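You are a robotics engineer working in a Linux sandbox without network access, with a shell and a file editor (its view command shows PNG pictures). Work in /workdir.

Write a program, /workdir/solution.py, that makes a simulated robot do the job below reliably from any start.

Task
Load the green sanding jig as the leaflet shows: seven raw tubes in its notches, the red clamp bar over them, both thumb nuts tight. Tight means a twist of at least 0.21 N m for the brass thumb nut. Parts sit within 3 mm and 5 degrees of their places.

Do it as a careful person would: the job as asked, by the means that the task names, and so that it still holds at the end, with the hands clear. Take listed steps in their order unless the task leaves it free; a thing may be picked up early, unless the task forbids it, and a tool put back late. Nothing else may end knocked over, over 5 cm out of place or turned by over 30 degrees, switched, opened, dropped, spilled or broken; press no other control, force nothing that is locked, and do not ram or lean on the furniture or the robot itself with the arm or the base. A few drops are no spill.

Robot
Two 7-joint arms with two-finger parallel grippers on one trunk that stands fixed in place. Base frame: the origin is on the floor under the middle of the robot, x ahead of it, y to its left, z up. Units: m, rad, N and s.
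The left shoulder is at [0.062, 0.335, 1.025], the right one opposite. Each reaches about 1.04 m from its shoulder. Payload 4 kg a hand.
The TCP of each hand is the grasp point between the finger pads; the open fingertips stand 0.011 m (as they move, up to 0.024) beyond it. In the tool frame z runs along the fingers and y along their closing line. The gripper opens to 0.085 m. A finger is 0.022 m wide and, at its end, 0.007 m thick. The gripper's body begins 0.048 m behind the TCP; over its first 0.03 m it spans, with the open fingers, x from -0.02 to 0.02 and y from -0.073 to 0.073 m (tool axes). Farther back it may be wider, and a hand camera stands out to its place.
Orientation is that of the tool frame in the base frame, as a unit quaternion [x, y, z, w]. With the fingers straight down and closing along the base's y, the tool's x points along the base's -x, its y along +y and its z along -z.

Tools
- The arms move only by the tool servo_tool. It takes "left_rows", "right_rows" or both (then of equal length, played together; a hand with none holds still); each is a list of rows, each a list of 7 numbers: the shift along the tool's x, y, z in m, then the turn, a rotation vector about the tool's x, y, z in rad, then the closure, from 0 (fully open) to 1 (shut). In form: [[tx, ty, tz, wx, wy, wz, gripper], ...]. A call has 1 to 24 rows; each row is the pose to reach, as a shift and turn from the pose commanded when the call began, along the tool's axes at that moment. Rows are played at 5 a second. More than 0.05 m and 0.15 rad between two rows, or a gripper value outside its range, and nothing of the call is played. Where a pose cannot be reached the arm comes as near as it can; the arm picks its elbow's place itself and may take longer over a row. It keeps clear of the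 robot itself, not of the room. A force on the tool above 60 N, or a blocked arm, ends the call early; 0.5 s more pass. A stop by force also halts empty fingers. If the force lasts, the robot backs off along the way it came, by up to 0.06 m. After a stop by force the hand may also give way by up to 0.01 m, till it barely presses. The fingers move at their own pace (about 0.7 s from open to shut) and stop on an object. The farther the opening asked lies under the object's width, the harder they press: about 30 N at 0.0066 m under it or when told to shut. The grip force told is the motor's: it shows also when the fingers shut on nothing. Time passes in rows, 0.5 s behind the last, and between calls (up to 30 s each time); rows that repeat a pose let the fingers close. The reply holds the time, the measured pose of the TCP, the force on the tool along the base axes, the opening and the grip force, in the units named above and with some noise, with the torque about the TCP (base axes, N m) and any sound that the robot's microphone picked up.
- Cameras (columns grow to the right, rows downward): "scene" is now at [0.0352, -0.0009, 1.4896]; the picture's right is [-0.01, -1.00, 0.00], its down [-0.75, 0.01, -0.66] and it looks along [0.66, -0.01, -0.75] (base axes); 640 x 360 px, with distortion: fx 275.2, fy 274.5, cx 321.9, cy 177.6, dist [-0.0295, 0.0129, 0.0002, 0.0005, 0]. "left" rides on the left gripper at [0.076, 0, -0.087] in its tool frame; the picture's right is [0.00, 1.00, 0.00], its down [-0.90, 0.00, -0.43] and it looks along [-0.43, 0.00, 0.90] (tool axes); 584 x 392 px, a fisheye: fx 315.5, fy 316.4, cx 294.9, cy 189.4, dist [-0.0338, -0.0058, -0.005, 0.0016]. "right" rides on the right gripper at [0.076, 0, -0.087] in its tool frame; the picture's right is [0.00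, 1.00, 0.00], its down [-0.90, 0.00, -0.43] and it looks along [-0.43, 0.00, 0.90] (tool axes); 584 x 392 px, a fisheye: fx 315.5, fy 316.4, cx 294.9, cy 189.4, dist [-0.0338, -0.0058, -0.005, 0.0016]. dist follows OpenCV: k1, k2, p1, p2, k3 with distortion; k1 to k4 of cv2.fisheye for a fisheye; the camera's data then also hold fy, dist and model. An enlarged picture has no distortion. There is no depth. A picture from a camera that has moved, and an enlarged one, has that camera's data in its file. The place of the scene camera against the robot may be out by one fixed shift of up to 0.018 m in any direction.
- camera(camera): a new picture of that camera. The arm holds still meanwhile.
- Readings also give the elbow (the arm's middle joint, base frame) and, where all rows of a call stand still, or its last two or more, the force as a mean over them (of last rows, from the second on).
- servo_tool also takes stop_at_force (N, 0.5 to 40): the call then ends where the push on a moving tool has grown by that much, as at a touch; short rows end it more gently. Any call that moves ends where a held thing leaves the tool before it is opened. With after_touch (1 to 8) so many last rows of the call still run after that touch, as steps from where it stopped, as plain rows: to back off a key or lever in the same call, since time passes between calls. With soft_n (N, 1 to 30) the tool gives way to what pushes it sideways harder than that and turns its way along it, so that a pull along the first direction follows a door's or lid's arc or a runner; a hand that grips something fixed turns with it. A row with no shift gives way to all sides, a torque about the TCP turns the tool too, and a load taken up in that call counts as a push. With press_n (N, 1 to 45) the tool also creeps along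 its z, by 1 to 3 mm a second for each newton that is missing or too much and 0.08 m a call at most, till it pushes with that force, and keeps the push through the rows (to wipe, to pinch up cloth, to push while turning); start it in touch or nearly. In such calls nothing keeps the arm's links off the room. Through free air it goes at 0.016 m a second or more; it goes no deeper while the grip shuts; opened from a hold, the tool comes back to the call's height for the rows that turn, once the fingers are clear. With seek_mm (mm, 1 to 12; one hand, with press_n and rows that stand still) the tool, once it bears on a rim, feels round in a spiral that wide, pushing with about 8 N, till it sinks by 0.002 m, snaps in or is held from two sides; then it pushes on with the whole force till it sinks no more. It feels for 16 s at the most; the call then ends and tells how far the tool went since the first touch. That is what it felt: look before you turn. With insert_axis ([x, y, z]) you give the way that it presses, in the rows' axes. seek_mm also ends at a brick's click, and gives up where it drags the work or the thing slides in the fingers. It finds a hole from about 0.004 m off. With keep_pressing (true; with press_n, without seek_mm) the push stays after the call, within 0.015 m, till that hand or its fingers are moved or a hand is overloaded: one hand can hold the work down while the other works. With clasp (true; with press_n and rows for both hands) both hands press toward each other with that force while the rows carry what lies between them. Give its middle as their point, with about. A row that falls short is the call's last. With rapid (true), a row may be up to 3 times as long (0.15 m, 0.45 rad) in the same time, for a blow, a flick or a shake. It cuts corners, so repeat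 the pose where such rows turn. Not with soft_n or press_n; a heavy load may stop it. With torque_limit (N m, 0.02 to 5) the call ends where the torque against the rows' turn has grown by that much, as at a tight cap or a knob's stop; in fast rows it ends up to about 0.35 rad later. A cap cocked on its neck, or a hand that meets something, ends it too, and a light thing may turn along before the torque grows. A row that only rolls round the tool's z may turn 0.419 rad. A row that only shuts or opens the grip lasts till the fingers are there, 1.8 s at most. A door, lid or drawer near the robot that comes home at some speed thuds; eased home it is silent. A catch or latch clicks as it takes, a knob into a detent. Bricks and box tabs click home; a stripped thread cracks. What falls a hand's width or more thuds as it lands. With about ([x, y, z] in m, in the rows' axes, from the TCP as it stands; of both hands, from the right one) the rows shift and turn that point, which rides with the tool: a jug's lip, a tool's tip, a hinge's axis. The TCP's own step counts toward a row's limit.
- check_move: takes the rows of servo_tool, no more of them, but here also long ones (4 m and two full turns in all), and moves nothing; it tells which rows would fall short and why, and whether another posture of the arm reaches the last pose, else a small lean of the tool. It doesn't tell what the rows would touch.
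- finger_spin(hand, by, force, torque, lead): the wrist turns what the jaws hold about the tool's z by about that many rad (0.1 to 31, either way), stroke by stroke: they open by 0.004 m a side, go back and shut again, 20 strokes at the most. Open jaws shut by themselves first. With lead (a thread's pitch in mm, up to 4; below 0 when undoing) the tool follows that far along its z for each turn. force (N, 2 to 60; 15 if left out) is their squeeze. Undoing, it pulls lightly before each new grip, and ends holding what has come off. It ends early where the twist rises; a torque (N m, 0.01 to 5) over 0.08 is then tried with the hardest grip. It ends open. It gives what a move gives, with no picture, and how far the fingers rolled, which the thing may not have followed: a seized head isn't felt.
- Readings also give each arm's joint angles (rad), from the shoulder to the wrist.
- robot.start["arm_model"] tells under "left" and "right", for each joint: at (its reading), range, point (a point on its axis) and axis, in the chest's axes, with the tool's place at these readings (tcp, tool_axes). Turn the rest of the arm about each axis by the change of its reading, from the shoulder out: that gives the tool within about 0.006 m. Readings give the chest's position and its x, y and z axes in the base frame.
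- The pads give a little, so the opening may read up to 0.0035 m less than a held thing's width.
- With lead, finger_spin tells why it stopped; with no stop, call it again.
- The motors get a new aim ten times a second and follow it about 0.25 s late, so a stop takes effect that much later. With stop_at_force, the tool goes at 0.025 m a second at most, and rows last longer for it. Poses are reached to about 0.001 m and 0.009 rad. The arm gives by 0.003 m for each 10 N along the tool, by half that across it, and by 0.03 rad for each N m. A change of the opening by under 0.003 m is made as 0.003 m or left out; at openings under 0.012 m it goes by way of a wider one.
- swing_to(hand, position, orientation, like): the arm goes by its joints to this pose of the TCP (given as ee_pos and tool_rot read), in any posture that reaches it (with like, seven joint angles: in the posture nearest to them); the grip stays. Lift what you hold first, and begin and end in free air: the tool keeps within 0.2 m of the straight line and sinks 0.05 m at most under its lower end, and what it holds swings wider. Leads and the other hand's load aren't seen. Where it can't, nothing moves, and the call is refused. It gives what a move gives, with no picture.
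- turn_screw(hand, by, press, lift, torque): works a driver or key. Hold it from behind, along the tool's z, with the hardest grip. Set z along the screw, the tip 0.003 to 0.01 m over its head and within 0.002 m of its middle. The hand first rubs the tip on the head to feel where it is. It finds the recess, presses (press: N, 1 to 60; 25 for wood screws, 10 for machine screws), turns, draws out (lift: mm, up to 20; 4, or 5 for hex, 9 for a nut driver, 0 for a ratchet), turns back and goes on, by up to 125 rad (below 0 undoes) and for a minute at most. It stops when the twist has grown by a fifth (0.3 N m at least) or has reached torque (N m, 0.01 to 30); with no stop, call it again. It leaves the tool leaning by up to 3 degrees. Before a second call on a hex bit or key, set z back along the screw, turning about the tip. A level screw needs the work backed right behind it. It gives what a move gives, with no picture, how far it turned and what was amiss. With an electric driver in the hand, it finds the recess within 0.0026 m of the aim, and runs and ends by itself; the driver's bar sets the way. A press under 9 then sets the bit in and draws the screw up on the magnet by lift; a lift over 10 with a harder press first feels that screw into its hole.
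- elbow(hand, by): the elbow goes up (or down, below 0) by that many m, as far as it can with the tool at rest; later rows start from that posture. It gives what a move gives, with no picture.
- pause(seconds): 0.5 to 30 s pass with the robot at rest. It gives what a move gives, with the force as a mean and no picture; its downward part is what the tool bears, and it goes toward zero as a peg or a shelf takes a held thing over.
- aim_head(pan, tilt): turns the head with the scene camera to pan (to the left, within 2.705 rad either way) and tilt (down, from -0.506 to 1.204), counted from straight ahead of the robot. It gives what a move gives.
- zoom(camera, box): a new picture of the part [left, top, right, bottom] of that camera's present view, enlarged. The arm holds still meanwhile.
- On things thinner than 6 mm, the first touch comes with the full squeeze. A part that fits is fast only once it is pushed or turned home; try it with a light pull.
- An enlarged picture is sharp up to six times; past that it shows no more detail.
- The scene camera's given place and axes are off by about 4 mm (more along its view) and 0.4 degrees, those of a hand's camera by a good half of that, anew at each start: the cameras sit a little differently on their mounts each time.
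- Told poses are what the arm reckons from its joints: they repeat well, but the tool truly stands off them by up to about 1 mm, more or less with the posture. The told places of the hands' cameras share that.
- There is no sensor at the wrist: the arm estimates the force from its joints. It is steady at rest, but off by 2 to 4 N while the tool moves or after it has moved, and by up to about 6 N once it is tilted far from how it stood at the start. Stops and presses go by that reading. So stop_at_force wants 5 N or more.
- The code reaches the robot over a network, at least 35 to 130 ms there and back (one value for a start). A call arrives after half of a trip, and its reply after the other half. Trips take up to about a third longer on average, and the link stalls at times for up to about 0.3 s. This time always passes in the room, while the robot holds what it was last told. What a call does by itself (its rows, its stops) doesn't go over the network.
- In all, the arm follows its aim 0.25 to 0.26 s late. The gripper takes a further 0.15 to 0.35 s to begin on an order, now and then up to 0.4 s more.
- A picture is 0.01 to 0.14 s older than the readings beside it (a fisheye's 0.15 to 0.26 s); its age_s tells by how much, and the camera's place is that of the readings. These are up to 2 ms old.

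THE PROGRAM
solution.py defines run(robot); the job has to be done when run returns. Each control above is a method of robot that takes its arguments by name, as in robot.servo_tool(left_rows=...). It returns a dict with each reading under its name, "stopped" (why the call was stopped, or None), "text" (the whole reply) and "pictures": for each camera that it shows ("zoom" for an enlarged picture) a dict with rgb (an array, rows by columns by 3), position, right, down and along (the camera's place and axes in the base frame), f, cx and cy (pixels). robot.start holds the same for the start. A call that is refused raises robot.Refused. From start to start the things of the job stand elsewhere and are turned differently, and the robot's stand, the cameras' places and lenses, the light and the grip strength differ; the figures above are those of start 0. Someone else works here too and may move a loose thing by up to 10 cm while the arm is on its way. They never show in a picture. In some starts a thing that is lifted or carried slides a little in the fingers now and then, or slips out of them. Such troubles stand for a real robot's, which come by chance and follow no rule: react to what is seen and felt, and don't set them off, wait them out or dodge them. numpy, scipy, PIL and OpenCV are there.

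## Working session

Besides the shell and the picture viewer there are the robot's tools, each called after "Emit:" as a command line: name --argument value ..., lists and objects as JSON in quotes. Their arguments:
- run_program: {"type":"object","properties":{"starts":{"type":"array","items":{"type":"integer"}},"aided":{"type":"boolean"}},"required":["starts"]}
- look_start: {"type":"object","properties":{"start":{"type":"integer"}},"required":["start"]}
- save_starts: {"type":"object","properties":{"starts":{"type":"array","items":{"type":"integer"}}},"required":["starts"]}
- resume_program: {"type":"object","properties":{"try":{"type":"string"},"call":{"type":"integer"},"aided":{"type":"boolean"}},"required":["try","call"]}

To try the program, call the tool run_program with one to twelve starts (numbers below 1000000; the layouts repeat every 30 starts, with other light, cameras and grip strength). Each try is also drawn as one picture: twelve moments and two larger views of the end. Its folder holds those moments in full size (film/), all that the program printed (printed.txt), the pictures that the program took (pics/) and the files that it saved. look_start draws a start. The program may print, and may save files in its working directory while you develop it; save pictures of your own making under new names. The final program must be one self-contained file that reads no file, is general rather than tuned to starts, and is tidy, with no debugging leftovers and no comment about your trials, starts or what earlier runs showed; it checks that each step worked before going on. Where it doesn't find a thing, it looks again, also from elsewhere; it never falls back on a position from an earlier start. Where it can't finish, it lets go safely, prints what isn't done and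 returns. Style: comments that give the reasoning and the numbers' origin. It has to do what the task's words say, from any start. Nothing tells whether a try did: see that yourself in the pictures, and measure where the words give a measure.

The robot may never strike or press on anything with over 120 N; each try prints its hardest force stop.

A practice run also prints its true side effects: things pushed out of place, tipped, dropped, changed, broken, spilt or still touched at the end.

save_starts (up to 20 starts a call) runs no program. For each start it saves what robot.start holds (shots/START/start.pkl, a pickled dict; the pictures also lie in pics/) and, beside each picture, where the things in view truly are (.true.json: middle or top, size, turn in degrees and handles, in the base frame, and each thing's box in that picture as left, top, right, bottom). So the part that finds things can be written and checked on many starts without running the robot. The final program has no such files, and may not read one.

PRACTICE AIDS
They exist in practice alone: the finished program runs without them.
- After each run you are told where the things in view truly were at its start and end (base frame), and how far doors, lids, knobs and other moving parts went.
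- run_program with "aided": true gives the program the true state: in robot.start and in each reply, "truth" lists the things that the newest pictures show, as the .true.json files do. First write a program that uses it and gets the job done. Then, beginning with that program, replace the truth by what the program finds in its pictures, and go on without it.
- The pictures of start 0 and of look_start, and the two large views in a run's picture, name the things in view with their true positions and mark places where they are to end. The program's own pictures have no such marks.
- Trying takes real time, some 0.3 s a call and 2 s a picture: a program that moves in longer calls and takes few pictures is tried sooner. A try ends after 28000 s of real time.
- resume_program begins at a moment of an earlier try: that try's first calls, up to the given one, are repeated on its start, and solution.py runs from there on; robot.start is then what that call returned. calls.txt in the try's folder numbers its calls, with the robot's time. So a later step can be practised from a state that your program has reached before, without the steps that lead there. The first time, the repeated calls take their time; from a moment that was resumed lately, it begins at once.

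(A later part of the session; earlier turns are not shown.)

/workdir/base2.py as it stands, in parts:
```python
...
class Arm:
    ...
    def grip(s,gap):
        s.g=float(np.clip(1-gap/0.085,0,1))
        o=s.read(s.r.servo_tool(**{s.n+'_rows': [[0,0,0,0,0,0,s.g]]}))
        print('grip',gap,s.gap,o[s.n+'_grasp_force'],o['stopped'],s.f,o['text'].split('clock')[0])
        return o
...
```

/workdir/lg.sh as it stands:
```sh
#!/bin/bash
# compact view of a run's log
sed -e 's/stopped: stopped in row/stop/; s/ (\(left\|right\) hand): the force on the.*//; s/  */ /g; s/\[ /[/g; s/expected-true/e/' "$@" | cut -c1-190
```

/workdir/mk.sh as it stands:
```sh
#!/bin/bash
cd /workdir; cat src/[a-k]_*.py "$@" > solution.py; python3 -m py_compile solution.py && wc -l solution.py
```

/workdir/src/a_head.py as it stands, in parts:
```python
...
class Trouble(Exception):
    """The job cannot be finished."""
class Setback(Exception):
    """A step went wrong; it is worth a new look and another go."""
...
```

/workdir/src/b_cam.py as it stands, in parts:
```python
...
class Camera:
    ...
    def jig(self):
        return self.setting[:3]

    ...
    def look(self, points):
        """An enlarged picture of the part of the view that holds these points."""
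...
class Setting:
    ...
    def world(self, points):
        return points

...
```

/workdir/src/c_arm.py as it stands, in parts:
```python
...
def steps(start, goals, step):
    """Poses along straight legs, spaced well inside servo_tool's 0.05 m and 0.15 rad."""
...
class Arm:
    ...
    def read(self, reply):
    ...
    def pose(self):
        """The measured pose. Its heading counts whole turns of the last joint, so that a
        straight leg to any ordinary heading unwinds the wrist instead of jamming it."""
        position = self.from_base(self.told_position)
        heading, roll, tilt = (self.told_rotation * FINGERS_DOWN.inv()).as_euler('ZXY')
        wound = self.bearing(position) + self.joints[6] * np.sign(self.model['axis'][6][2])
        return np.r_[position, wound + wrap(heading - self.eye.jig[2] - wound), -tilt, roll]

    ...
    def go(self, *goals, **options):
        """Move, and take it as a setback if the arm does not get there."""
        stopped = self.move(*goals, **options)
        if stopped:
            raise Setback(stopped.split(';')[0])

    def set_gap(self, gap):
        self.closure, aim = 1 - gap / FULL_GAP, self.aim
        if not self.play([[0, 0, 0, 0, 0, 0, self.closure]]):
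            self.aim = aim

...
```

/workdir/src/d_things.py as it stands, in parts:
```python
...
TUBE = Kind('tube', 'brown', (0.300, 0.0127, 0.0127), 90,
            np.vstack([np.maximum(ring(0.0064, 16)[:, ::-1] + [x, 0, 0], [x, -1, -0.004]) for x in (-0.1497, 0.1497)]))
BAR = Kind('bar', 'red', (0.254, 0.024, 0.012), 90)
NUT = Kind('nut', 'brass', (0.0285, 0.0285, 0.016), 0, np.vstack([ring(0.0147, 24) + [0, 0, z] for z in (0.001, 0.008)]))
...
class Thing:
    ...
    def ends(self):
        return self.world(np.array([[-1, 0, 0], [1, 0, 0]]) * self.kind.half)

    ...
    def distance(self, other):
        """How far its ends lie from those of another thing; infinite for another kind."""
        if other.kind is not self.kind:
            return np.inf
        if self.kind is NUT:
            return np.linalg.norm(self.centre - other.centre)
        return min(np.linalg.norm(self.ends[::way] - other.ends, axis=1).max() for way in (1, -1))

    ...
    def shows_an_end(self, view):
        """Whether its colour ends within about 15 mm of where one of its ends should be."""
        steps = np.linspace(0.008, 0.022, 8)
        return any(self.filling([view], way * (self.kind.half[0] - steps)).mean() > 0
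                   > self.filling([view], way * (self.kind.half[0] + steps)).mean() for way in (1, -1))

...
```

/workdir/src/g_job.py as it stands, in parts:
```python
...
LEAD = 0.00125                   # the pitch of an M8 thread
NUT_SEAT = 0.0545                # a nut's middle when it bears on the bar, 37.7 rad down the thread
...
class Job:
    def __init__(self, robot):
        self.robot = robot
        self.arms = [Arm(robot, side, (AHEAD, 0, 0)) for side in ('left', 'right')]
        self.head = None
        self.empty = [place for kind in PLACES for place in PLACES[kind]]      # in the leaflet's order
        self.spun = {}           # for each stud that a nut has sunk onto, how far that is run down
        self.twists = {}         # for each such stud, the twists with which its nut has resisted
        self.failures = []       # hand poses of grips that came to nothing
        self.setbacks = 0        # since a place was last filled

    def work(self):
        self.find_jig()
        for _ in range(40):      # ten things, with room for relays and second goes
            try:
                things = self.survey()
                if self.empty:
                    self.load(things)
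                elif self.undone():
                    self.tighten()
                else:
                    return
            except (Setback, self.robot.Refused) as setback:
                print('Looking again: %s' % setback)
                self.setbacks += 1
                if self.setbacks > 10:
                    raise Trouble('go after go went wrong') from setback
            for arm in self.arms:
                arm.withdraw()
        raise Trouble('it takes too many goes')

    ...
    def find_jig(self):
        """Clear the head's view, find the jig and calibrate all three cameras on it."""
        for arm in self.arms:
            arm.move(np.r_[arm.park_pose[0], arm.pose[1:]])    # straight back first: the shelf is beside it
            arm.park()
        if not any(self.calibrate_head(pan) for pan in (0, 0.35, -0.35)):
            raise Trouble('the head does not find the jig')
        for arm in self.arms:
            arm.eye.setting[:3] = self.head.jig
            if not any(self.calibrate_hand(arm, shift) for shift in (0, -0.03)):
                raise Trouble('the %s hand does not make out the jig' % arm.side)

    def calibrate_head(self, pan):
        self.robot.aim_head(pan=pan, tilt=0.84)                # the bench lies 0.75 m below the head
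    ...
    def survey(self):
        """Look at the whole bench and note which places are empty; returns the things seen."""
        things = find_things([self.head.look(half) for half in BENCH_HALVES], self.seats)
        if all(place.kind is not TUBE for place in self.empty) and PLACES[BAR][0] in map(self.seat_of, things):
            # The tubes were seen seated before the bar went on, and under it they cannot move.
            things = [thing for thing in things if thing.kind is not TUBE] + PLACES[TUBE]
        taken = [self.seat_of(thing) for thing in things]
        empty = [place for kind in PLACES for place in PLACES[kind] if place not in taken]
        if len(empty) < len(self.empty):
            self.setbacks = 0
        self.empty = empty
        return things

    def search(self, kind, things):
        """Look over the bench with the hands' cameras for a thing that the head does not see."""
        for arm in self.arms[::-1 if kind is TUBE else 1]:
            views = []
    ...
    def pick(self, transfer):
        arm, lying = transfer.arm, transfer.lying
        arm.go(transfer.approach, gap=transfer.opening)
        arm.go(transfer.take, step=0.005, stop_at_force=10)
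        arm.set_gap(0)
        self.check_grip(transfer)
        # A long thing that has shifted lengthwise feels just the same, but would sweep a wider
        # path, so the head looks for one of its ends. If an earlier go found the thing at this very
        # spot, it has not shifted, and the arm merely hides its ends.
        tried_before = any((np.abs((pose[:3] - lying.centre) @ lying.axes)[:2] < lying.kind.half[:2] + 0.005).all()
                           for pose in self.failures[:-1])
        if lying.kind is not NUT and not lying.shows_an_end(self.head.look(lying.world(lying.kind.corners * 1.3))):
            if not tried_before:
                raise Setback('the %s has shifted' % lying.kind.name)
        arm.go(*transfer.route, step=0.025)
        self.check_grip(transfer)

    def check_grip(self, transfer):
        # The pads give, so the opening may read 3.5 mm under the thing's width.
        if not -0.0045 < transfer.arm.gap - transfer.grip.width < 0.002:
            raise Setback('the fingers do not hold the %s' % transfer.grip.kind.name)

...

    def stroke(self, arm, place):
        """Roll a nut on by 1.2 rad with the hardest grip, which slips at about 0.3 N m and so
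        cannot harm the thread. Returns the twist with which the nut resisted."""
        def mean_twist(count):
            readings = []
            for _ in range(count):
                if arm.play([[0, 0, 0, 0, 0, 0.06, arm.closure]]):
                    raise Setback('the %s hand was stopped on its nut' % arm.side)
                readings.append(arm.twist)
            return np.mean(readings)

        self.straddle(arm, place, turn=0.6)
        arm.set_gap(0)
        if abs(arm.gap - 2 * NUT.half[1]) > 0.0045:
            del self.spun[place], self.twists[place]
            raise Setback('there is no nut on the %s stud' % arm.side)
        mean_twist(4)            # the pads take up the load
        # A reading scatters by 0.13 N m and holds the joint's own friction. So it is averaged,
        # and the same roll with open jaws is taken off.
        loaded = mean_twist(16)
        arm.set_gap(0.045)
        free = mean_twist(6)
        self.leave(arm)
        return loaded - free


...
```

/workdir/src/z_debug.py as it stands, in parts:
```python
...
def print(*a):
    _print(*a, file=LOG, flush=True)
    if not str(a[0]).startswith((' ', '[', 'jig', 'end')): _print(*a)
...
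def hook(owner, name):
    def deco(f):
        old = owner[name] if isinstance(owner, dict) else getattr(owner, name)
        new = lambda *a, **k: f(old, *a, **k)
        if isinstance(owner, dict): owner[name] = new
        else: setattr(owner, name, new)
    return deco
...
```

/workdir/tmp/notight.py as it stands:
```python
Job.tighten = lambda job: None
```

```bash
cd /workdir && grep -h "stroke\|nutx" runs/025_*/log.txt | tr -s ' ' | cut -c1-120
```

```text
 nutx [-1.5 -0.4] False
 nutx [-1.5 -0.4] False
 nutx [-1.7 0.2] False
 [273] stroke left -0.07 nut z55 y86 bar z40 y-90 nut z55 y175
 [305] stroke right 0.11 nut z55 y86 bar z40 y-90 nut z55 y106
 [337] stroke left -0.07 nut z55 y17 bar z40 y-90 nut z55 y106
 [369] stroke right -0.04 nut z55 y17 bar z40 y-90 nut z54 y37
 [401] stroke left 0.06 nut z54 y-52 bar z40 y-90 nut z54 y37
 [433] stroke right 0.28 nut z54 y-52 bar z40 y-90 nut z54 y12
 [465] stroke left 0.16 nut z54 y-60 bar z40 y-90 nut z54 y12
 [497] stroke right 0.28 nut z54 y-60 bar z40 y-90 nut z54 y11
 [529] stroke left 0.30 nut z54 y-61 bar z40 y-90 nut z54 y11
 [561] stroke right 0.19 nut z54 y-61 bar z40 y-90 nut z54 y10
 [593] stroke left 0.27 nut z54 y-62 bar z40 y-90 nut z54 y10
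 [625] stroke right 0.25 nut z54 y-62 bar z40 y-90 nut z54 y9
 nutx [-1.5 -0.4] True
 nutx [-1.6 0.2] True
 nutx [-1.4 -0.4] False
 nutx [-1.6 0.3] False
 nutx [-1.5 -0.3] False
 [273] stroke left 0.03 nut z55 y151 bar z40 y-90 nut z55 y-148
 [305] stroke right 0.07 nut z55 y151 bar z40 y-90 nut z55 y143
 [337] stroke left 0.12 nut z55 y83 bar z40 y-90 nut z55 y143
 [369] stroke right 0.11 nut z55 y83 bar z40 y-90 nut z55 y74
 [401] stroke left 0.02 nut z54 y20 bar z40 y-90 nut z55 y74
 [433] stroke right 0.23 nut z54 y20 bar z40 y-90 nut z54 y44
 [465] stroke left 0.25 nut z54 y14 bar z40 y-90 nut z54 y44
 [497] stroke right 0.26 nut z54 y14 bar z40 y-90 nut z54 y43
 [529] stroke left 0.25 nut z54 y13 bar z40 y-90 nut z54 y43
 [561] stroke right 0.29 nut z54 y13 bar z40 y-90 nut z54 y42
 nutx [-1.5 0.3] True
 nutx [-1.4 -0.3] True
 nutx [-1.4 -0.2] False
 nutx [-1.3 -0.2] False
 nutx [-1.4 0.5] False
 [273] stroke left 0.04 nut z55 y68 bar z40 y-90 nut z55 y64
 [305] stroke right 0.05 nut z55 y68 bar z40 y-90 nut z55 y-4
 [337] stroke left 0.12 nut z55 y-1 bar z40 y-90 nut z55 y-4
 [369] stroke right 0.11 nut z55 y-1 bar z40 y-90 nut z55 y-72
 [401] stroke left -0.02 nut z54 y-70 bar z40 y-90 nut z55 y-72
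 [433] stroke right 0.39 nut z54 y-70 bar z40 y-90 nut z54 y-110
 [465] stroke left 0.32 nut z54 y-78 bar z40 y-90 nut z54 y-110
 [497] stroke right 0.34 nut z54 y-78 bar z40 y-90 nut z54 y-111
 [529] stroke left 0.34 nut z54 y-79 bar z40 y-90 nut z54 y-111
 [561] stroke right 0.32 nut z54 y-79 bar z40 y-90 nut z54 y-113
 nutx [-1.3 -0.2] True
 nutx [-1.3 0.3] True
 nutx [-1.2 -0.3] False
 nutx [-1.4 0.5] False
 nutx [-1.1 -0.3] False
 [275] stroke left 0.00 nut z55 y-133 bar z41 y90 nut z55 y11
 [307] stroke right 0.06 nut z55 y-133 bar z41 y90 nut z55 y-57
 [339] stroke left 0.10 nut z55 y159 bar z41 y90 nut z55 y-57
 [371] stroke right 0.10 nut z55 y159 bar z41 y90 nut z55 y-125
 [403] stroke left 0.12 nut z54 y91 bar z40 y90 nut z55 y-125
 [435] stroke right 0.25 nut z54 y91 bar z40 y90 nut z54 y-164
 [467] stroke left 0.34 nut z54 y90 bar z40 y90 nut z54 y-164
 [499] stroke right 0.25 nut z54 y90 bar z40 y90 nut z54 y-165
 [531] stroke left 0.19 nut z54 y89 bar z40 y90 nut z54 y-165
 [563] stroke right 0.29 nut z54 y89 bar z40 y90 nut z54 y-167
 [595] stroke left 0.26 nut z54 y87 bar z40 y90 nut z54 y-167
 [627] stroke right 0.26 nut z54 y87 bar z40 y90 nut z54 y-168
 nutx [-1.1 -0.3] True
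 nutx [-1.3 0.5] True
 nutx [-1.3 -0.5] False
 nutx [-1.3 -0.5] False
 nutx [-1.6 0.5] False
 [291] stroke left 0.10 nut z55 y43 bar z41 y-90 nut z55 y50
 [323] stroke right 0.01 nut z55 y43 bar z41 y-90 nut z55 y-19
 [355] stroke left 0.08 nut z55 y-26 bar z41 y-90 nut z55 y-19
 [387] stroke right 0.05 nut z55 y-26 bar z41 y-90 nut z55 y-88
 [419] stroke left 0.07 nut z54 y-95 bar z40 y-90 nut z55 y-88
 [451] stroke right 0.26 nut z54 y-95 bar z40 y-90 nut z54 y-120
 [483] stroke left 0.28 nut z54 y-100 bar z40 y-90 nut z54 y-119
 [515] stroke right 0.34 nut z54 y-100 bar z40 y-90 nut z54 y-121
 [547] stroke left 0.30 nut z54 y-101 bar z40 y-90 nut z54 y-121
 [579] stroke right 0.31 nut z54 y-101 bar z40 y-90 nut z54 y-122
 nutx [-1.2 -0.5] True
 nutx [-1.5 0.5] True
 nutx [-1. -0.1] False
 nutx [-1.1 0.5] False
 nutx [-1. -0.1] False
 [314] stroke left 0.03 nut z55 y-107 bar z41 y-90 nut z55 y127
 [346] stroke right 0.05 nut z55 y-107 bar z41 y-90 nut z55 y59
 [378] stroke left 0.07 nut z55 y-176 bar z41 y-90 nut z55 y59
 [410] stroke right 0.13 nut z55 y-176 bar z41 y-90 nut z55 y-9
 [442] stroke left 0.06 nut z54 y116 bar z40 y-90 nut z55 y-9
 [474] stroke right 0.21 nut z54 y116 bar z40 y-90 nut z54 y-44
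 [506] stroke left 0.24 nut z54 y114 bar z40 y-90 nut z54 y-44
 [538] stroke right 0.27 nut z54 y114 bar z40 y-90 nut z54 y-45
 [570] stroke left 0.27 nut z54 y113 bar z40 y-90 nut z54 y-45
 [602] stroke right 0.22 nut z54 y113 bar z40 y-90 nut z54 y-46
 nutx [-0.8 0.4] True
 nutx [-0.9 -0.2] True
```

```bash
cd /workdir && cp -r src old/src_025 && python3 - <<'EOF'
import re
p='src/g_job.py'; s=open(p).read()
s=s.replace("""        self.failures = []       # hand poses of grips that came to nothing
""","""        self.failures = []       # hand poses of grips that came to nothing
        self.doubted = []        # things that were let go again because their ends did not show
""")
old=s[s.index("        # A long thing that has shifted lengthwise"):s.index("        arm.go(*transfer.route, step=0.025)\n        self.check_grip(transfer)")]
new="""        # A long thing that has shifted lengthwise feels just the same, but would sweep a wider
        # path, so the head looks for one of its ends. If the next go finds the thing at the very
        # same spot, it had not shifted, and the arm merely hides its ends.
        if lying.kind is not NUT and all(lying.distance(old) > 0.01 for old in self.doubted):
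            if not lying.shows_an_end(self.head.look(lying.world(lying.kind.corners * 1.3))):
                self.doubted.append(lying)
                raise Setback('the %s may have shifted' % lying.kind.name)
"""
s=s.replace(old,new)
s=s.replace("""        self.empty = empty
        return things
""","""        self.empty = empty
        for nut, place in zip(things, taken):
            if self.spun.get(place):
                self.check_run_down(nut, place)
        return things
""")
s=s.replace("""    def stroke(self, arm, place):
""","""    def check_run_down(self, nut, place):
        \"\"\"The head's line of sight meets the stud at the nut's height, good to 2 mm. A nut that
        stands well above its seat has not followed the fingers, whatever twist they felt.\"\"\"
        eye = nut.views[0].eye
        z = eye[2] + (nut.centre[2] - eye[2]) * (place.centre[0] - eye[0]) / (nut.centre[0] - eye[0])
        if z > NUT_SEAT + 0.003:
            self.spun[place], self.twists[place] = max(0, (place.centre[2] - z) / LEAD * 2 * np.pi), []

    def stroke(self, arm, place):
""")
s=s.replace("""        self.find_jig()
        for _ in range(40):      # ten things, with room for relays and second goes
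            try:
                things = self.survey()
""","""        for _ in range(40):      # ten things, with room for relays and second goes
            try:
                if not self.calibrated:
                    self.find_jig()
                things = self.survey()
""")
s=s.replace("""        self.head = None
""","""        self.head, self.calibrated = None, False
""")
s=s.replace("""                raise Trouble('the %s hand does not make out the jig' % arm.side)
""","""                raise Trouble('the %s hand does not make out the jig' % arm.side)
        self.calibrated = True
""")
open(p,'w').write(s)
EOF
cat > tmp/drops.py <<'EOF'
import random
RND = random.Random()
PLAN = {}
@hook(Job, 'find_jig')
def _(old, job):
    old(job); RND.seed(int(job.arms[0].told_position[0] * 1e6) + int(job.head.jig[1] * 1e7))
    PLAN.update({TUBE: [RND.randrange(0, 4), RND.randrange(5, 8)], BAR: [0], NUT: [RND.randrange(2)]})
COUNT = {TUBE: 0, BAR: 0, NUT: 0}
CUR = {}
@hook(Job, 'pick')
def _(old, job, t):
    k = t.grip.kind
    CUR['drop'] = t if COUNT[k] in PLAN[k] else None
    COUNT[k] += 1
    old(job, t)
@hook(Arm, 'go')
def _(old, arm, *goals, **o):
    t = CUR.get('drop')
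    if t and o.get('step') == 0.025:
        CUR['drop'] = None
        path = steps(arm.pose, goals, 0.025); i = RND.randrange(1, len(path))
        old(arm, *path[:i + 1], step=0.04)
        arm.set_gap(t.grip.width + 0.008); arm.set_gap(0)
        print('      DROP', t.grip.kind.name, '%d/%d' % (i, len(path)), arm.pose[:3] * 1000)
        raise Setback('dropped on purpose')
    old(arm, *goals, **o)
EOF
./mk.sh src/z_debug.py tmp/notight.py tmp/drops.py
```

```text
1454 solution.py
```

```bash
cd /workdir && python3 - <<'EOF'
p='src/g_job.py'; s=open(p).read()
s=s.replace("""/ LEAD * 2 * np.pi), []
""","""/ LEAD * 2 * np.pi), []
            self.setbacks += 3
            raise Setback('a nut has not come down onto the bar')
""")
open(p,'w').write(s)
EOF
echo 'Job.tighten = lambda job: job.twists.update({p: [1, 1] for p in PLACES[NUT]})' > tmp/notight.py; ./mk.sh src/z_debug.py tmp/notight.py tmp/drops.py
```

```text
1456 solution.py
```

Emit:
run_program --starts '[100,101,102,103,104,105,106,107,108,109,110,111]' --aided true

```text
start 100: the program ran to its end; ended at 835 s after 487 calls; force stops 0; side effects: none; picture: runs/026_start100/film.png
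truly, at the start (base frame, m): raw tube middle [0.679, -0.334, 0.762], turned 3.0 degrees; raw tube middle [0.677, -0.303, 0.762], turned 3.0 degrees; raw tube middle [0.676, -0.272, 0.762], turned 3.0 degrees; raw tube middle [0.758, -0.237, 0.762], turned 2.0 degrees; raw tube middle [0.673, -0.21, 0.762], turned 3.0 degrees; raw tube middle [0.671, -0.179, 0.762], turned 3.0 degrees; raw tube middle [0.646, 0.018, 0.756], turned 82.0 degrees; red clamp bar middle [0.639, 0.232, 0.746], turned -8.0 degrees; brass thumb nut middle [0.714, 0.308, 0.748], turned -6.0 degrees; brass thumb nut middle [0.789, 0.299, 0.748], turned -153.0 degrees; long wooden cradle middle [0.674, -0.241, 0.751], turned 3.0 degrees
truly, at the end (base frame, m): raw tube middle [0.686, -0.028, 0.768], turned 0.0 degrees; raw tube middle [0.686, 0.0, 0.768], turned 0.0 degrees; raw tube middle [0.685, 0.028, 0.768], turned 0.0 degrees; raw tube middle [0.685, -0.056, 0.768], turned 0.0 degrees; raw tube middle [0.686, 0.057, 0.768], turned 0.0 degrees; raw tube middle [0.685, 0.084, 0.768], turned 0.0 degrees; raw tube middle [0.685, 0.113, 0.768], turned 180.0 degrees; red clamp bar middle [0.575, 0.027, 0.78], turned -90.0 degrees; brass thumb nut middle [0.686, 0.348, 0.754], turned 0.0 degrees; brass thumb nut middle [0.575, 0.141, 0.802], turned -176.0 degrees; long wooden cradle middle [0.674, -0.24, 0.751], turned 3.0 degrees
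Looking again: dropped on purpose
Looking again: dropped on purpose
Looking again: dropped on purpose
Looking again: dropped on purpose
Looking again: the fingers do not hold the nut
Looking again: the fingers do not hold the nut
Looking again: the fingers do not hold the nut
Looking again: the nut is not where it was seen
Looking again: the fingers do not hold the nut
Looking again: the fingers do not hold the nut
Looking again: the fingers do not hold the nut
Looking again: the fingers do not hold the nut
Looking again: the fingers do not hold the nut
Looking again: the fingers do not hold the nut
Looking again: the fingers do not hold the nut
Looking again: the fingers do not hold the nut
Looking again: the fingers do not hold the nut
Not done, as go after go went wrong: 1 nut(s) not in place, the left nut not tight, the right nut not tight.

start 101: the program ran to its end; ended at 1490 s after 761 calls; force stops 0; side effects: none; picture: runs/026_start101/film.png
truly, at the start (base frame, m): raw tube middle [0.685, -0.273, 0.762], turned 0.0 degrees; raw tube middle [0.685, -0.242, 0.762], turned 0.0 degrees; raw tube middle [0.685, -0.211, 0.762], turned 0.0 degrees; raw tube middle [0.645, -0.149, 0.762], turned 180.0 degrees; raw tube middle [0.733, 0.164, 0.758], turned -74.0 degrees; raw tube middle [0.685, -0.118, 0.762], turned 0.0 degrees; raw tube middle [0.685, -0.087, 0.762], turned 0.0 degrees; red clamp bar middle [0.618, 0.262, 0.746], turned -17.0 degrees; brass thumb nut middle [0.562, 0.348, 0.748], turned -9.0 degrees; brass thumb nut middle [0.721, 0.352, 0.748], turned 100.0 degrees; long wooden cradle middle [0.685, -0.18, 0.751], turned 0.0 degrees
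truly, at the end (base frame, m): raw tube middle [0.685, -0.084, 0.762], turned -1.0 degrees; raw tube middle [0.684, 0.05, 0.768], turned 0.0 degrees; raw tube middle [0.685, -0.006, 0.768], turned 0.0 degrees; raw tube middle [0.684, 0.079, 0.768], turned 180.0 degrees; raw tube middle [0.686, 0.163, 0.768], turned 0.0 degrees; raw tube middle [0.685, 0.106, 0.768], turned 0.0 degrees; raw tube middle [0.685, 0.134, 0.768], turned 0.0 degrees; red clamp bar middle [0.618, 0.262, 0.746], turned -17.0 degrees; brass thumb nut middle [0.562, 0.348, 0.748], turned -9.0 degrees; brass thumb nut middle [0.721, 0.352, 0.748], turned 100.0 degrees; long wooden cradle middle [0.685, -0.177, 0.751], turned -1.0 degrees
Looking again: dropped on purpose
Looking again: dropped on purpose
Not done, as it takes too many goes: 1 tube(s) not in place, 1 bar(s) not in place, 2 nut(s) not in place, the left nut not tight, the right nut not tight.

start 102: the program ran to its end; ended at 883 s after 516 calls; force stops 0; side effects: sj nut1 on the floor; picture: runs/026_start102/film.png
truly, at the start (base frame, m): raw tube middle [0.676, -0.236, 0.762], turned 2.0 degrees; raw tube middle [0.675, -0.205, 0.762], turned 2.0 degrees; raw tube middle [0.674, -0.174, 0.762], turned 2.0 degrees; raw tube middle [0.672, -0.143, 0.762], turned 2.0 degrees; raw tube middle [0.671, -0.112, 0.762], turned 2.0 degrees; raw tube middle [0.67, -0.081, 0.762], turned 2.0 degrees; raw tube middle [0.739, 0.18, 0.759], turned -60.0 degrees; red clamp bar middle [0.757, 0.311, 0.746], turned 0.0 degrees; brass thumb nut middle [0.649, 0.425, 0.748], turned -64.0 degrees; brass thumb nut middle [0.835, 0.371, 0.748], turned 141.0 degrees; long wooden cradle middle [0.672, -0.143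, 0.751], turned 2.0 degrees
truly, at the end (base frame, m): raw tube middle [0.734, 0.044, 0.768], turned 0.0 degrees; raw tube middle [0.735, 0.073, 0.768], turned 0.0 degrees; raw tube middle [0.736, 0.1, 0.768], turned 0.0 degrees; raw tube middle [0.736, 0.127, 0.768], turned 0.0 degrees; raw tube middle [0.736, 0.157, 0.768], turned 0.0 degrees; raw tube middle [0.735, 0.185, 0.768], turned 0.0 degrees; raw tube middle [0.735, 0.212, 0.768], turned 0.0 degrees; red clamp bar middle [0.624, 0.128, 0.78], turned -90.0 degrees; brass thumb nut middle [0.625, 0.241, 0.802], turned -132.0 degrees; brass thumb nut middle [-0.094, 0.041, 0.014], turned -107.0 degrees; long wooden cradle middle [0.672, -0.143, 0.751], turned 2.0 degrees
Looking again: dropped on purpose
Looking again: dropped on purpose
Looking again: dropped on purpose
Looking again: dropped on purpose
Looking again: there is no room to take the nut
Looking again: there is no room to take the nut
Looking again: there is no room to take the nut
Looking again: there is no room to take the nut
Looking again: there is no room to take the nut
Looking again: there is no room to take the nut
Looking again: there is no room to take the nut
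Looking again: there is no room to take the nut
Looking again: there is no room to take the nut
Looking again: there is no room to take the nut
Looking again: there is no room to take the nut
Not done, as go after go went wrong: 1 nut(s) not in place, the left nut not tight, the right nut not tight.

start 103: the program ran to its end; ended at 508 s after 286 calls; force stops 0; side effects: none; picture: runs/026_start103/film.png
truly, at the start (base frame, m): raw tube middle [0.685, -0.323, 0.762], turned 0.0 degrees; raw tube middle [0.685, -0.292, 0.762], turned 0.0 degrees; raw tube middle [0.685, -0.261, 0.762], turned 0.0 degrees; raw tube middle [0.685, -0.23, 0.762], turned 0.0 degrees; raw tube middle [0.685, -0.199, 0.762], turned 0.0 degrees; raw tube middle [0.685, -0.168, 0.762], turned 0.0 degrees; raw tube middle [0.65, 0.098, 0.757], turned 74.0 degrees; red clamp bar middle [0.654, 0.196, 0.746], turned -178.0 degrees; brass thumb nut middle [0.793, 0.277, 0.748], turned 116.0 degrees; brass thumb nut middle [0.725, 0.31, 0.748], turned -32.0 degrees; long wooden cradle middle [0.685, -0.23, 0.751], turned 0.0 degrees; leaflet middle [0.919, 0.028, 0.885], turned -90.0 degrees
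truly, at the end (base frame, m): raw tube middle [0.685, -0.056, 0.768], turned 0.0 degrees; raw tube middle [0.685, -0.028, 0.768], turned 0.0 degrees; raw tube middle [0.685, 0.0, 0.768], turned 0.0 degrees; raw tube middle [0.686, 0.028, 0.768], turned 0.0 degrees; raw tube middle [0.684, 0.056, 0.768], turned 0.0 degrees; raw tube middle [0.685, 0.084, 0.768], turned 0.0 degrees; raw tube middle [0.685, 0.112, 0.768], turned -180.0 degrees; red clamp bar middle [0.574, 0.029, 0.78], turned 90.0 degrees; brass thumb nut middle [0.575, -0.085, 0.802], turned -127.0 degrees; brass thumb nut middle [0.575, 0.141, 0.802], turned -55.0 degrees; long wooden cradle middle [0.685, -0.23, 0.751], turned 0.0 degrees
Looking again: dropped on purpose
Looking again: dropped on purpose
Looking again: dropped on purpose
Looking again: dropped on purpose
Done: the jig is loaded and both nuts are tight.

start 104: the program ran to its end; ended at 553 s after 295 calls; force stops 0; side effects: none; picture: runs/026_start104/film.png
truly, at the start (base frame, m): raw tube middle [0.717, -0.38, 0.762], turned -2.0 degrees; raw tube middle [0.718, -0.349, 0.762], turned -2.0 degrees; raw tube middle [0.719, -0.318, 0.762], turned -2.0 degrees; raw tube middle [0.72, -0.287, 0.762], turned -2.0 degrees; raw tube middle [0.677, 0.017, 0.757], turned 114.0 degrees; raw tube middle [0.722, -0.225, 0.762], turned -2.0 degrees; raw tube middle [0.723, -0.194, 0.762], turned -2.0 degrees; red clamp bar middle [0.743, 0.153, 0.746], turned 1.0 degrees; brass thumb nut middle [0.639, 0.258, 0.748], turned 176.0 degrees; brass thumb nut middle [0.735, 0.234, 0.748], turned 164.0 degrees; long wooden cradle middle [0.72, -0.287, 0.751], turned -2.0 degrees
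truly, at the end (base frame, m): raw tube middle [0.735, -0.078, 0.768], turned 0.0 degrees; raw tube middle [0.735, -0.049, 0.768], turned 0.0 degrees; raw tube middle [0.735, -0.021, 0.768], turned 0.0 degrees; raw tube middle [0.727, -0.166, 0.746], turned -1.0 degrees; raw tube middle [0.735, 0.063, 0.768], turned -180.0 degrees; raw tube middle [0.735, 0.007, 0.768], turned 0.0 degrees; raw tube middle [0.735, 0.034, 0.768], turned 0.0 degrees; red clamp bar middle [0.743, 0.153, 0.746], turned 1.0 degrees; brass thumb nut middle [0.639, 0.258, 0.748], turned 176.0 degrees; brass thumb nut middle [0.735, 0.234, 0.748], turned 164.0 degrees; long wooden cradle middle [0.72, -0.287, 0.751], turned -2.0 degrees
Looking again: dropped on purpose
Looking again: dropped on purpose
Looking again: there is no room to take the tube
Looking again: there is no room to take the tube
Looking again: there is no room to take the tube
Looking again: there is no room to take the tube
Looking again: there is no room to take the tube
Looking again: there is no room to take the tube
Looking again: there is no room to take the tube
Looking again: there is no room to take the tube
Looking again: there is no room to take the tube
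Looking again: there is no room to take the tube
Looking again: there is no room to take the tube
Not done, as go after go went wrong: 1 tube(s) not in place, 1 bar(s) not in place, 2 nut(s) not in place, the left nut not tight, the right nut not tight.

start 105: the program ran to its end; ended at 505 s after 297 calls; force stops 0; side effects: none; picture: runs/026_start105/film.png
truly, at the start (base frame, m): raw tube middle [0.628, -0.327, 0.762], turned 1.0 degrees; raw tube middle [0.628, -0.296, 0.762], turned 1.0 degrees; raw tube middle [0.628, -0.265, 0.762], turned 1.0 degrees; raw tube middle [0.627, -0.234, 0.762], turned 1.0 degrees; raw tube middle [0.627, -0.203, 0.762], turned 1.0 degrees; raw tube middle [0.627, -0.172, 0.762], turned 1.0 degrees; raw tube middle [0.626, -0.141, 0.762], turned 1.0 degrees; red clamp bar middle [0.687, 0.23, 0.746], turned -16.0 degrees; brass thumb nut middle [0.74, 0.337, 0.748], turned -44.0 degrees; brass thumb nut middle [0.549, 0.311, 0.748], turned -66.0 degrees; long wooden cradle middle [0.627, -0.234, 0.751], turned 1.0 degrees
truly, at the end (base frame, m): raw tube middle [0.684, -0.027, 0.768], turned 0.0 degrees; raw tube middle [0.685, -0.056, 0.768], turned 0.0 degrees; raw tube middle [0.685, 0.0, 0.768], turned 0.0 degrees; raw tube middle [0.684, 0.028, 0.768], turned 0.0 degrees; raw tube middle [0.686, 0.056, 0.768], turned 0.0 degrees; raw tube middle [0.685, 0.085, 0.768], turned 0.0 degrees; raw tube middle [0.685, 0.112, 0.768], turned 0.0 degrees; red clamp bar middle [0.575, 0.028, 0.78], turned -90.0 degrees; brass thumb nut middle [0.578, -0.088, 0.806], turned 173.0 degrees; brass thumb nut middle [0.575, 0.141, 0.802], turned -93.0 degrees; long wooden cradle middle [0.627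, -0.235, 0.751], turned 1.0 degrees
Looking again: dropped on purpose
Looking again: dropped on purpose
Looking again: dropped on purpose
Looking again: dropped on purpose
Done: the jig is loaded and both nuts are tight.

start 106: the program ran to its end; ended at 662 s after 373 calls; force stops 0; side effects: none; picture: runs/026_start106/film.png
truly, at the start (base frame, m): raw tube middle [0.763, -0.307, 0.746], turned 4.0 degrees; raw tube middle [0.675, -0.251, 0.762], turned 1.0 degrees; raw tube middle [0.674, -0.22, 0.762], turned 1.0 degrees; raw tube middle [0.673, -0.189, 0.762], turned 1.0 degrees; raw tube middle [0.672, -0.158, 0.762], turned 1.0 degrees; raw tube middle [0.672, -0.127, 0.762], turned 1.0 degrees; raw tube middle [0.671, -0.096, 0.762], turned 1.0 degrees; red clamp bar middle [0.629, 0.291, 0.746], turned -3.0 degrees; brass thumb nut middle [0.664, 0.349, 0.748], turned 99.0 degrees; brass thumb nut middle [0.544, 0.376, 0.748], turned 58.0 degrees; leaflet middle [0.919, 0.078, 0.885], turned -90.0 degrees; long wooden cradle middle [0.673, -0.189, 0.751], turned 1.0 degrees
truly, at the end (base frame, m): raw tube middle [0.684, -0.006, 0.768], turned 0.0 degrees; raw tube middle [0.685, 0.022, 0.768], turned 0.0 degrees; raw tube middle [0.684, 0.051, 0.768], turned 0.0 degrees; raw tube middle [0.685, 0.078, 0.768], turned 0.0 degrees; raw tube middle [0.685, 0.106, 0.768], turned 0.0 degrees; raw tube middle [0.685, 0.134, 0.768], turned 0.0 degrees; raw tube middle [0.685, 0.162, 0.768], turned 0.0 degrees; red clamp bar middle [0.576, 0.078, 0.78], turned -90.0 degrees; brass thumb nut middle [0.575, 0.191, 0.802], turned 76.0 degrees; brass thumb nut middle [0.685, 0.089, 0.779], turned -138.0 degrees; long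 wooden cradle middle [0.673, -0.189, 0.751], turned 1.0 degrees
Looking again: dropped on purpose
Looking again: dropped on purpose
Looking again: stopped in row 9 (left hand): the force on the tool changed by as much as was asked
Looking again: dropped on purpose
Looking again: there is no room to take the nut
Looking again: there is no room to take the nut
Looking again: there is no room to take the nut
Looking again: there is no room to take the nut
Looking again: there is no room to take the nut
Looking again: there is no room to take the nut
Looking again: there is no room to take the nut
Looking again: there is no room to take the nut
Looking again: there is no room to take the nut
Looking again: there is no room to take the nut
Not done, as go after go went wrong: 1 nut(s) not in place, the left nut not tight, the right nut not tight.

start 107: the program ran to its end; ended at 481 s after 280 calls; force stops 0; side effects: none; picture: runs/026_start107/film.png
truly, at the start (base frame, m): raw tube middle [0.663, -0.327, 0.762], turned -2.0 degrees; raw tube middle [0.664, -0.296, 0.762], turned -2.0 degrees; raw tube middle [0.67, 0.002, 0.756], turned 48.0 degrees; raw tube middle [0.666, -0.234, 0.762], turned -2.0 degrees; raw tube middle [0.667, -0.203, 0.762], turned -2.0 degrees; raw tube middle [0.668, -0.172, 0.762], turned -2.0 degrees; raw tube middle [0.669, -0.141, 0.762], turned -2.0 degrees; red clamp bar middle [0.705, 0.202, 0.746], turned -1.0 degrees; brass thumb nut middle [0.67, 0.29, 0.748], turned 23.0 degrees; brass thumb nut middle [0.724, 0.344, 0.748], turned 147.0 degrees; long wooden cradle middle [0.666, -0.234, 0.751], turned -2.0 degrees; leaflet middle [0.919, 0.028, 0.885], turned -90.0 degrees
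truly, at the end (base frame, m): raw tube middle [0.684, -0.055, 0.768], turned 0.0 degrees; raw tube middle [0.684, -0.028, 0.768], turned 0.0 degrees; raw tube middle [0.685, 0.112, 0.768], turned 0.0 degrees; raw tube middle [0.685, 0.001, 0.768], turned 0.0 degrees; raw tube middle [0.685, 0.028, 0.768], turned 0.0 degrees; raw tube middle [0.685, 0.056, 0.768], turned 0.0 degrees; raw tube middle [0.685, 0.084, 0.768], turned 0.0 degrees; red clamp bar middle [0.574, 0.028, 0.78], turned -90.0 degrees; brass thumb nut middle [0.575, 0.141, 0.802], turned 13.0 degrees; brass thumb nut middle [0.575, -0.085, 0.802], turned 101.0 degrees; long wooden cradle middle [0.666, -0.234, 0.751], turned -2.0 degrees
Looking again: dropped on purpose
Looking again: dropped on purpose
Looking again: dropped on purpose
Looking again: dropped on purpose
Done: the jig is loaded and both nuts are tight.

start 108: the program ran to its end; ended at 680 s after 386 calls; force stops 0; side effects: none; picture: runs/026_start108/film.png
truly, at the start (base frame, m): raw tube middle [0.686, -0.33, 0.762], turned 2.0 degrees; raw tube middle [0.685, -0.299, 0.762], turned 2.0 degrees; raw tube middle [0.684, -0.268, 0.762], turned 2.0 degrees; raw tube middle [0.682, -0.237, 0.762], turned 2.0 degrees; raw tube middle [0.681, -0.206, 0.762], turned 2.0 degrees; raw tube middle [0.65, 0.098, 0.757], turned -46.0 degrees; raw tube middle [0.636, -0.147, 0.762], turned -177.0 degrees; red clamp bar middle [0.651, 0.199, 0.746], turned 1.0 degrees; brass thumb nut middle [0.693, 0.255, 0.748], turned -115.0 degrees; brass thumb nut middle [0.608, 0.252, 0.748], turned 122.0 degrees; long wooden cradle middle [0.682, -0.237, 0.751], turned 2.0 degrees
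truly, at the end (base frame, m): raw tube middle [0.685, -0.027, 0.768], turned 0.0 degrees; raw tube middle [0.685, 0.0, 0.768], turned 0.0 degrees; raw tube middle [0.686, 0.028, 0.768], turned 0.0 degrees; raw tube middle [0.686, 0.056, 0.768], turned 0.0 degrees; raw tube middle [0.685, -0.056, 0.768], turned 0.0 degrees; raw tube middle [0.686, 0.113, 0.768], turned 0.0 degrees; raw tube middle [0.685, 0.083, 0.768], turned -180.0 degrees; red clamp bar middle [0.575, 0.029, 0.78], turned -90.0 degrees; brass thumb nut middle [0.632, 0.096, 0.775], turned 109.0 degrees; brass thumb nut middle [0.575, 0.141, 0.802], turned 100.0 degrees; long wooden cradle middle [0.682, -0.238, 0.751], turned 3.0 degrees
Looking again: dropped on purpose
Looking again: dropped on purpose
Looking again: dropped on purpose
Looking again: dropped on purpose
Looking again: the nut does not go down into its place
Looking again: the fingers do not hold the nut
Looking again: there is no room to take the nut
Looking again: there is no room to take the nut
Looking again: there is no room to take the nut
Looking again: there is no room to take the nut
Looking again: there is no room to take the nut
Looking again: there is no room to take the nut
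Looking again: there is no room to take the nut
Looking again: there is no room to take the nut
Not done, as go after go went wrong: 1 nut(s) not in place, the left nut not tight, the right nut not tight.

start 109: the program ran to its end; ended at 1518 s after 764 calls; force stops 0; side effects: none; picture: runs/026_start109/film.png
truly, at the start (base frame, m): raw tube middle [0.677, -0.284, 0.762], turned -2.0 degrees; raw tube middle [0.679, -0.253, 0.762], turned -2.0 degrees; raw tube middle [0.68, -0.222, 0.762], turned -2.0 degrees; raw tube middle [0.681, -0.191, 0.762], turned -2.0 degrees; raw tube middle [0.635, 0.154, 0.759], turned 76.0 degrees; raw tube middle [0.684, -0.129, 0.762], turned -2.0 degrees; raw tube middle [0.685, -0.098, 0.762], turned -2.0 degrees; red clamp bar middle [0.652, 0.287, 0.746], turned -11.0 degrees; brass thumb nut middle [0.66, 0.392, 0.748], turned 158.0 degrees; brass thumb nut middle [0.552, 0.359, 0.748], turned 142.0 degrees
truly, at the end (base frame, m): raw tube middle [0.686, -0.093, 0.762], turned -3.0 degrees; raw tube middle [0.685, -0.006, 0.768], turned 0.0 degrees; raw tube middle [0.684, 0.023, 0.768], turned 0.0 degrees; raw tube middle [0.684, 0.078, 0.768], turned 0.0 degrees; raw tube middle [0.685, 0.163, 0.768], turned -180.0 degrees; raw tube middle [0.684, 0.107, 0.768], turned 0.0 degrees; raw tube middle [0.685, 0.134, 0.768], turned 0.0 degrees; red clamp bar middle [0.652, 0.287, 0.746], turned -11.0 degrees; brass thumb nut middle [0.66, 0.392, 0.748], turned 158.0 degrees; brass thumb nut middle [0.552, 0.359, 0.748], turned 142.0 degrees; long wooden cradle middle [0.682, -0.187, 0.751], turned -3.0 degrees
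Looking again: dropped on purpose
Looking again: dropped on purpose
Not done, as it takes too many goes: 1 tube(s) not in place, 1 bar(s) not in place, 2 nut(s) not in place, the left nut not tight, the right nut not tight.

start 110: the program ran to its end; ended at 518 s after 277 calls; force stops 0; side effects: none; picture: runs/026_start110/film.png
truly, at the start (base frame, m): raw tube middle [0.716, -0.29, 0.762], turned -1.0 degrees; raw tube middle [0.716, -0.259, 0.762], turned -1.0 degrees; raw tube middle [0.717, -0.228, 0.762], turned -1.0 degrees; raw tube middle [0.718, -0.197, 0.762], turned -1.0 degrees; raw tube middle [0.718, -0.166, 0.762], turned -1.0 degrees; raw tube middle [0.74, 0.081, 0.756], turned 52.0 degrees; raw tube middle [0.72, -0.104, 0.762], turned -1.0 degrees; red clamp bar middle [0.715, 0.278, 0.746], turned 0.0 degrees; brass thumb nut middle [0.793, 0.371, 0.748], turned 87.0 degrees; brass thumb nut middle [0.658, 0.361, 0.748], turned -107.0 degrees; long wooden cradle middle [0.718, -0.197, 0.751], turned -1.0 degrees
truly, at the end (base frame, m): raw tube middle [0.736, 0.022, 0.768], turned 0.0 degrees; raw tube middle [0.728, -0.08, 0.746], turned -3.0 degrees; raw tube middle [0.736, 0.05, 0.768], turned 0.0 degrees; raw tube middle [0.735, 0.106, 0.768], turned 0.0 degrees; raw tube middle [0.736, 0.079, 0.768], turned 0.0 degrees; raw tube middle [0.734, 0.162, 0.768], turned 0.0 degrees; raw tube middle [0.735, 0.135, 0.768], turned 0.0 degrees; red clamp bar middle [0.715, 0.278, 0.746], turned 0.0 degrees; brass thumb nut middle [0.793, 0.371, 0.748], turned 87.0 degrees; brass thumb nut middle [0.658, 0.361, 0.748], turned -107.0 degrees; long wooden cradle middle [0.718, -0.199, 0.751], turned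 -1.0 degrees
Looking again: dropped on purpose
Looking again: dropped on purpose
Looking again: there is no room to take the tube
Looking again: there is no room to take the tube
Looking again: there is no room to take the tube
Looking again: there is no room to take the tube
Looking again: there is no room to take the tube
Looking again: there is no room to take the tube
Looking again: there is no room to take the tube
Looking again: there is no room to take the tube
Looking again: there is no room to take the tube
Looking again: there is no room to take the tube
Looking again: there is no room to take the tube
Not done, as go after go went wrong: 1 tube(s) not in place, 1 bar(s) not in place, 2 nut(s) not in place, the left nut not tight, the right nut not tight.

start 111: the program ran to its end; ended at 528 s after 299 calls; force stops 0; side effects: none; picture: runs/026_start111/film.png
truly, at the start (base frame, m): raw tube middle [0.685, -0.373, 0.762], turned 0.0 degrees; raw tube middle [0.685, -0.342, 0.762], turned 0.0 degrees; raw tube middle [0.685, -0.311, 0.762], turned 0.0 degrees; raw tube middle [0.685, -0.28, 0.762], turned 0.0 degrees; raw tube middle [0.617, 0.005, 0.757], turned 85.0 degrees; raw tube middle [0.685, -0.218, 0.762], turned 0.0 degrees; raw tube middle [0.715, -0.019, 0.756], turned 79.0 degrees; red clamp bar middle [0.675, 0.158, 0.746], turned -2.0 degrees; brass thumb nut middle [0.571, 0.249, 0.748], turned -78.0 degrees; brass thumb nut middle [0.699, 0.219, 0.748], turned -117.0 degrees; long wooden cradle middle [0.685, -0.28, 0.751], turned 0.0 degrees
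truly, at the end (base frame, m): raw tube middle [0.685, -0.078, 0.768], turned 0.0 degrees; raw tube middle [0.685, -0.049, 0.768], turned 0.0 degrees; raw tube middle [0.684, -0.106, 0.768], turned 0.0 degrees; raw tube middle [0.686, -0.022, 0.768], turned 0.0 degrees; raw tube middle [0.686, 0.006, 0.768], turned 0.0 degrees; raw tube middle [0.685, 0.034, 0.768], turned 0.0 degrees; raw tube middle [0.685, 0.062, 0.768], turned 0.0 degrees; red clamp bar middle [0.575, -0.022, 0.78], turned -90.0 degrees; brass thumb nut middle [0.575, 0.091, 0.802], turned -100.0 degrees; brass thumb nut middle [0.572, -0.132, 0.804], turned 12.0 degrees; long wooden cradle middle [0.685, -0.28, 0.751], turned 0.0 degrees
Looking again: dropped on purpose
Looking again: dropped on purpose
Looking again: dropped on purpose
Looking again: dropped on purpose
Done: the jig is loaded and both nuts are tight.
```

```bash
cd /workdir && for s in 105 111; do echo == $s; ./lg.sh runs/026_start$s/log.txt | tail -22; done
```

```text
== 105
 located nut[53.5 308.3 8. 0. 0. ] err [-1.5 -0.7 -0. ] h0 t0 -> ('[0.2 -0.4 -0. ] h0 t0', 'sup 0.83', 'p0')
 [264] left along 0 tilt 0.00 beyond 19.5 open 40 h -0 roll 0.1 -> nut[-110. -113. 62. -45. 0.] roll 0.0 via 0
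 [269] SLIDE nut [-0.1 -0.1 18.2 8. ] -> [0.4 -0.4 18.3 5. ] z 106
 [270] SLIDE nut [0.4 -0.4 18.3 5. ] -> [0.6 -0.2 18.3 2. ] z 104
 DROP nut 18/23 [-75.3 -24.2 104.5]
Looking again: dropped on purpose
[278] t 471 survey cbnnttttttt seated [1.4 1.1 0. 0. 0. 0. 0. 0. 0. ] moved ['nut[-84. -5. 48. -143. 0.]']
 nutx [-1.1 -0.1] False
 located nut[-67.9 -3.7 18. 0. 0. ] err [16.1 1.3 -30. ] h0 t150 -> ('[-1.5 -0.4 -5.6] h0 t150', 'sup 0.73', 'p0')
 [283] left along 0 tilt 0.00 beyond 17.5 open 34 h -0 roll 0.0 -> nut[-110. -113. 62. -45. 0.] roll 0.0 via 0
 [287] carried gap 28.8 e [-1. 1. -5.] h0 t150
 [288] stop 13
 [289] stop 5 (left hand): it sank and bears again, or is held from two 
 put e [-3. 3. -4.] h0 t150
[295] t 504 survey cbnnttttttt seated [1. 1.1 1.5 0. 0. 0. 0. 0. 0. 0. ] moved ['nut[-107. -116. 66. 173. 0.]']
 nutx [-1.1 -0.1] False
 nutx [-0.9 -1.2] False
[297] t 504 survey cbnnttttttt seated [1.1 1.2 1.5 0. 0. 0. 0. 0. 0. 0. ] moved []
 nutx [-1.2 -0.1] False
 nutx [-1. -1.1] False
Done: the jig is loaded and both nuts are tight.
end t 504 real 460 ['tube[-1. -55. 28. 0. 0.]', 'tube[0. -84. 28. 0. 0.]', 'tube[0. -28. 28. 0. 0.]', 'tube[-1. 0. 28. 0. 0.]', 'tube[1. 28. 28. 0. 0.]', 'tube[0. 57. 28. 0. 0.]', 'tube[0. 8
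== 111
[261] t 457 survey cbnnttttttt seated [1.4 1.1 0. 0. 0. 0. 0. 0. 0. ] moved ['nut[-110. 113. 62. -100. 0.]']
 nutx [-1.1 -0.3] False
 located nut[12.5 241. 8. 0. 0. ] err [-1.5 0. -0. ] h0 t0 -> ('[-0. 0.1 0. ] h0 t0', 'sup 0.89', 'p0')
 [266] left along 0 tilt 0.00 beyond 17.5 open 46 h -0 roll 0.0 -> nut[-110. -113. 62. -45. 0.] roll 0.0 via 0
 DROP nut 9/20 [-32.1 108. 103.9]
Looking again: dropped on purpose
[279] t 487 survey cbnnttttttt seated [1.2 1.1 0. 0. 0. 0. 0. 0. 0. ] moved ['nut[7. 140. 12. -33. 0.]']
 nutx [-1. -0.3] False
 located nut[8.7 141.3 8. 0. 0. ] err [1.7 1.3 -4. ] h0 t36 -> ('[0.4 0.5 -4. ] h0 t36', 'sup 0.79', 'p0')
 [284] left along 0 tilt 0.00 beyond 17.5 open 34 h -90 roll 0.0 -> nut[-110. -113. 62. -45. 0.] roll 0.0 via 0
 [289] carried gap 28.8 e [-1. 1. -3.] h0 t36
 [290] stop 12
 [291] stop 5 (left hand): it sank and bears again, or is held from two 
 put e [3. -3. -2.] h0 t35
[297] t 526 survey cbnnttttttt seated [1. 1.1 5.3 0. 0. 0. 0. 0. 0. 0. ] moved ['nut[-113. -110. 64. 12. 0.]']
 nutx [-1. -0.3] False
 nutx [-3.1 4.3] False
[299] t 526 survey cbnnttttttt seated [1. 1.1 5.3 0. 0. 0. 0. 0. 0. 0. ] moved []
 nutx [-1.1 -0.3] False
 nutx [-3.1 4.3] False
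Done: the jig is loaded and both nuts are tight.
end t 526 real 472 ['tube[0. -56. 28. 0. 0.]', 'tube[0. -27. 28. 0. 0.]', 'tube[-1. -84. 28. 0. 0.]', 'tube[1. 0. 28. 0. 0.]', 'tube[1. 28. 28. 0. 0.]', 'tube[0. 56. 28. 0. 0.]', 'tube[0. 84
```

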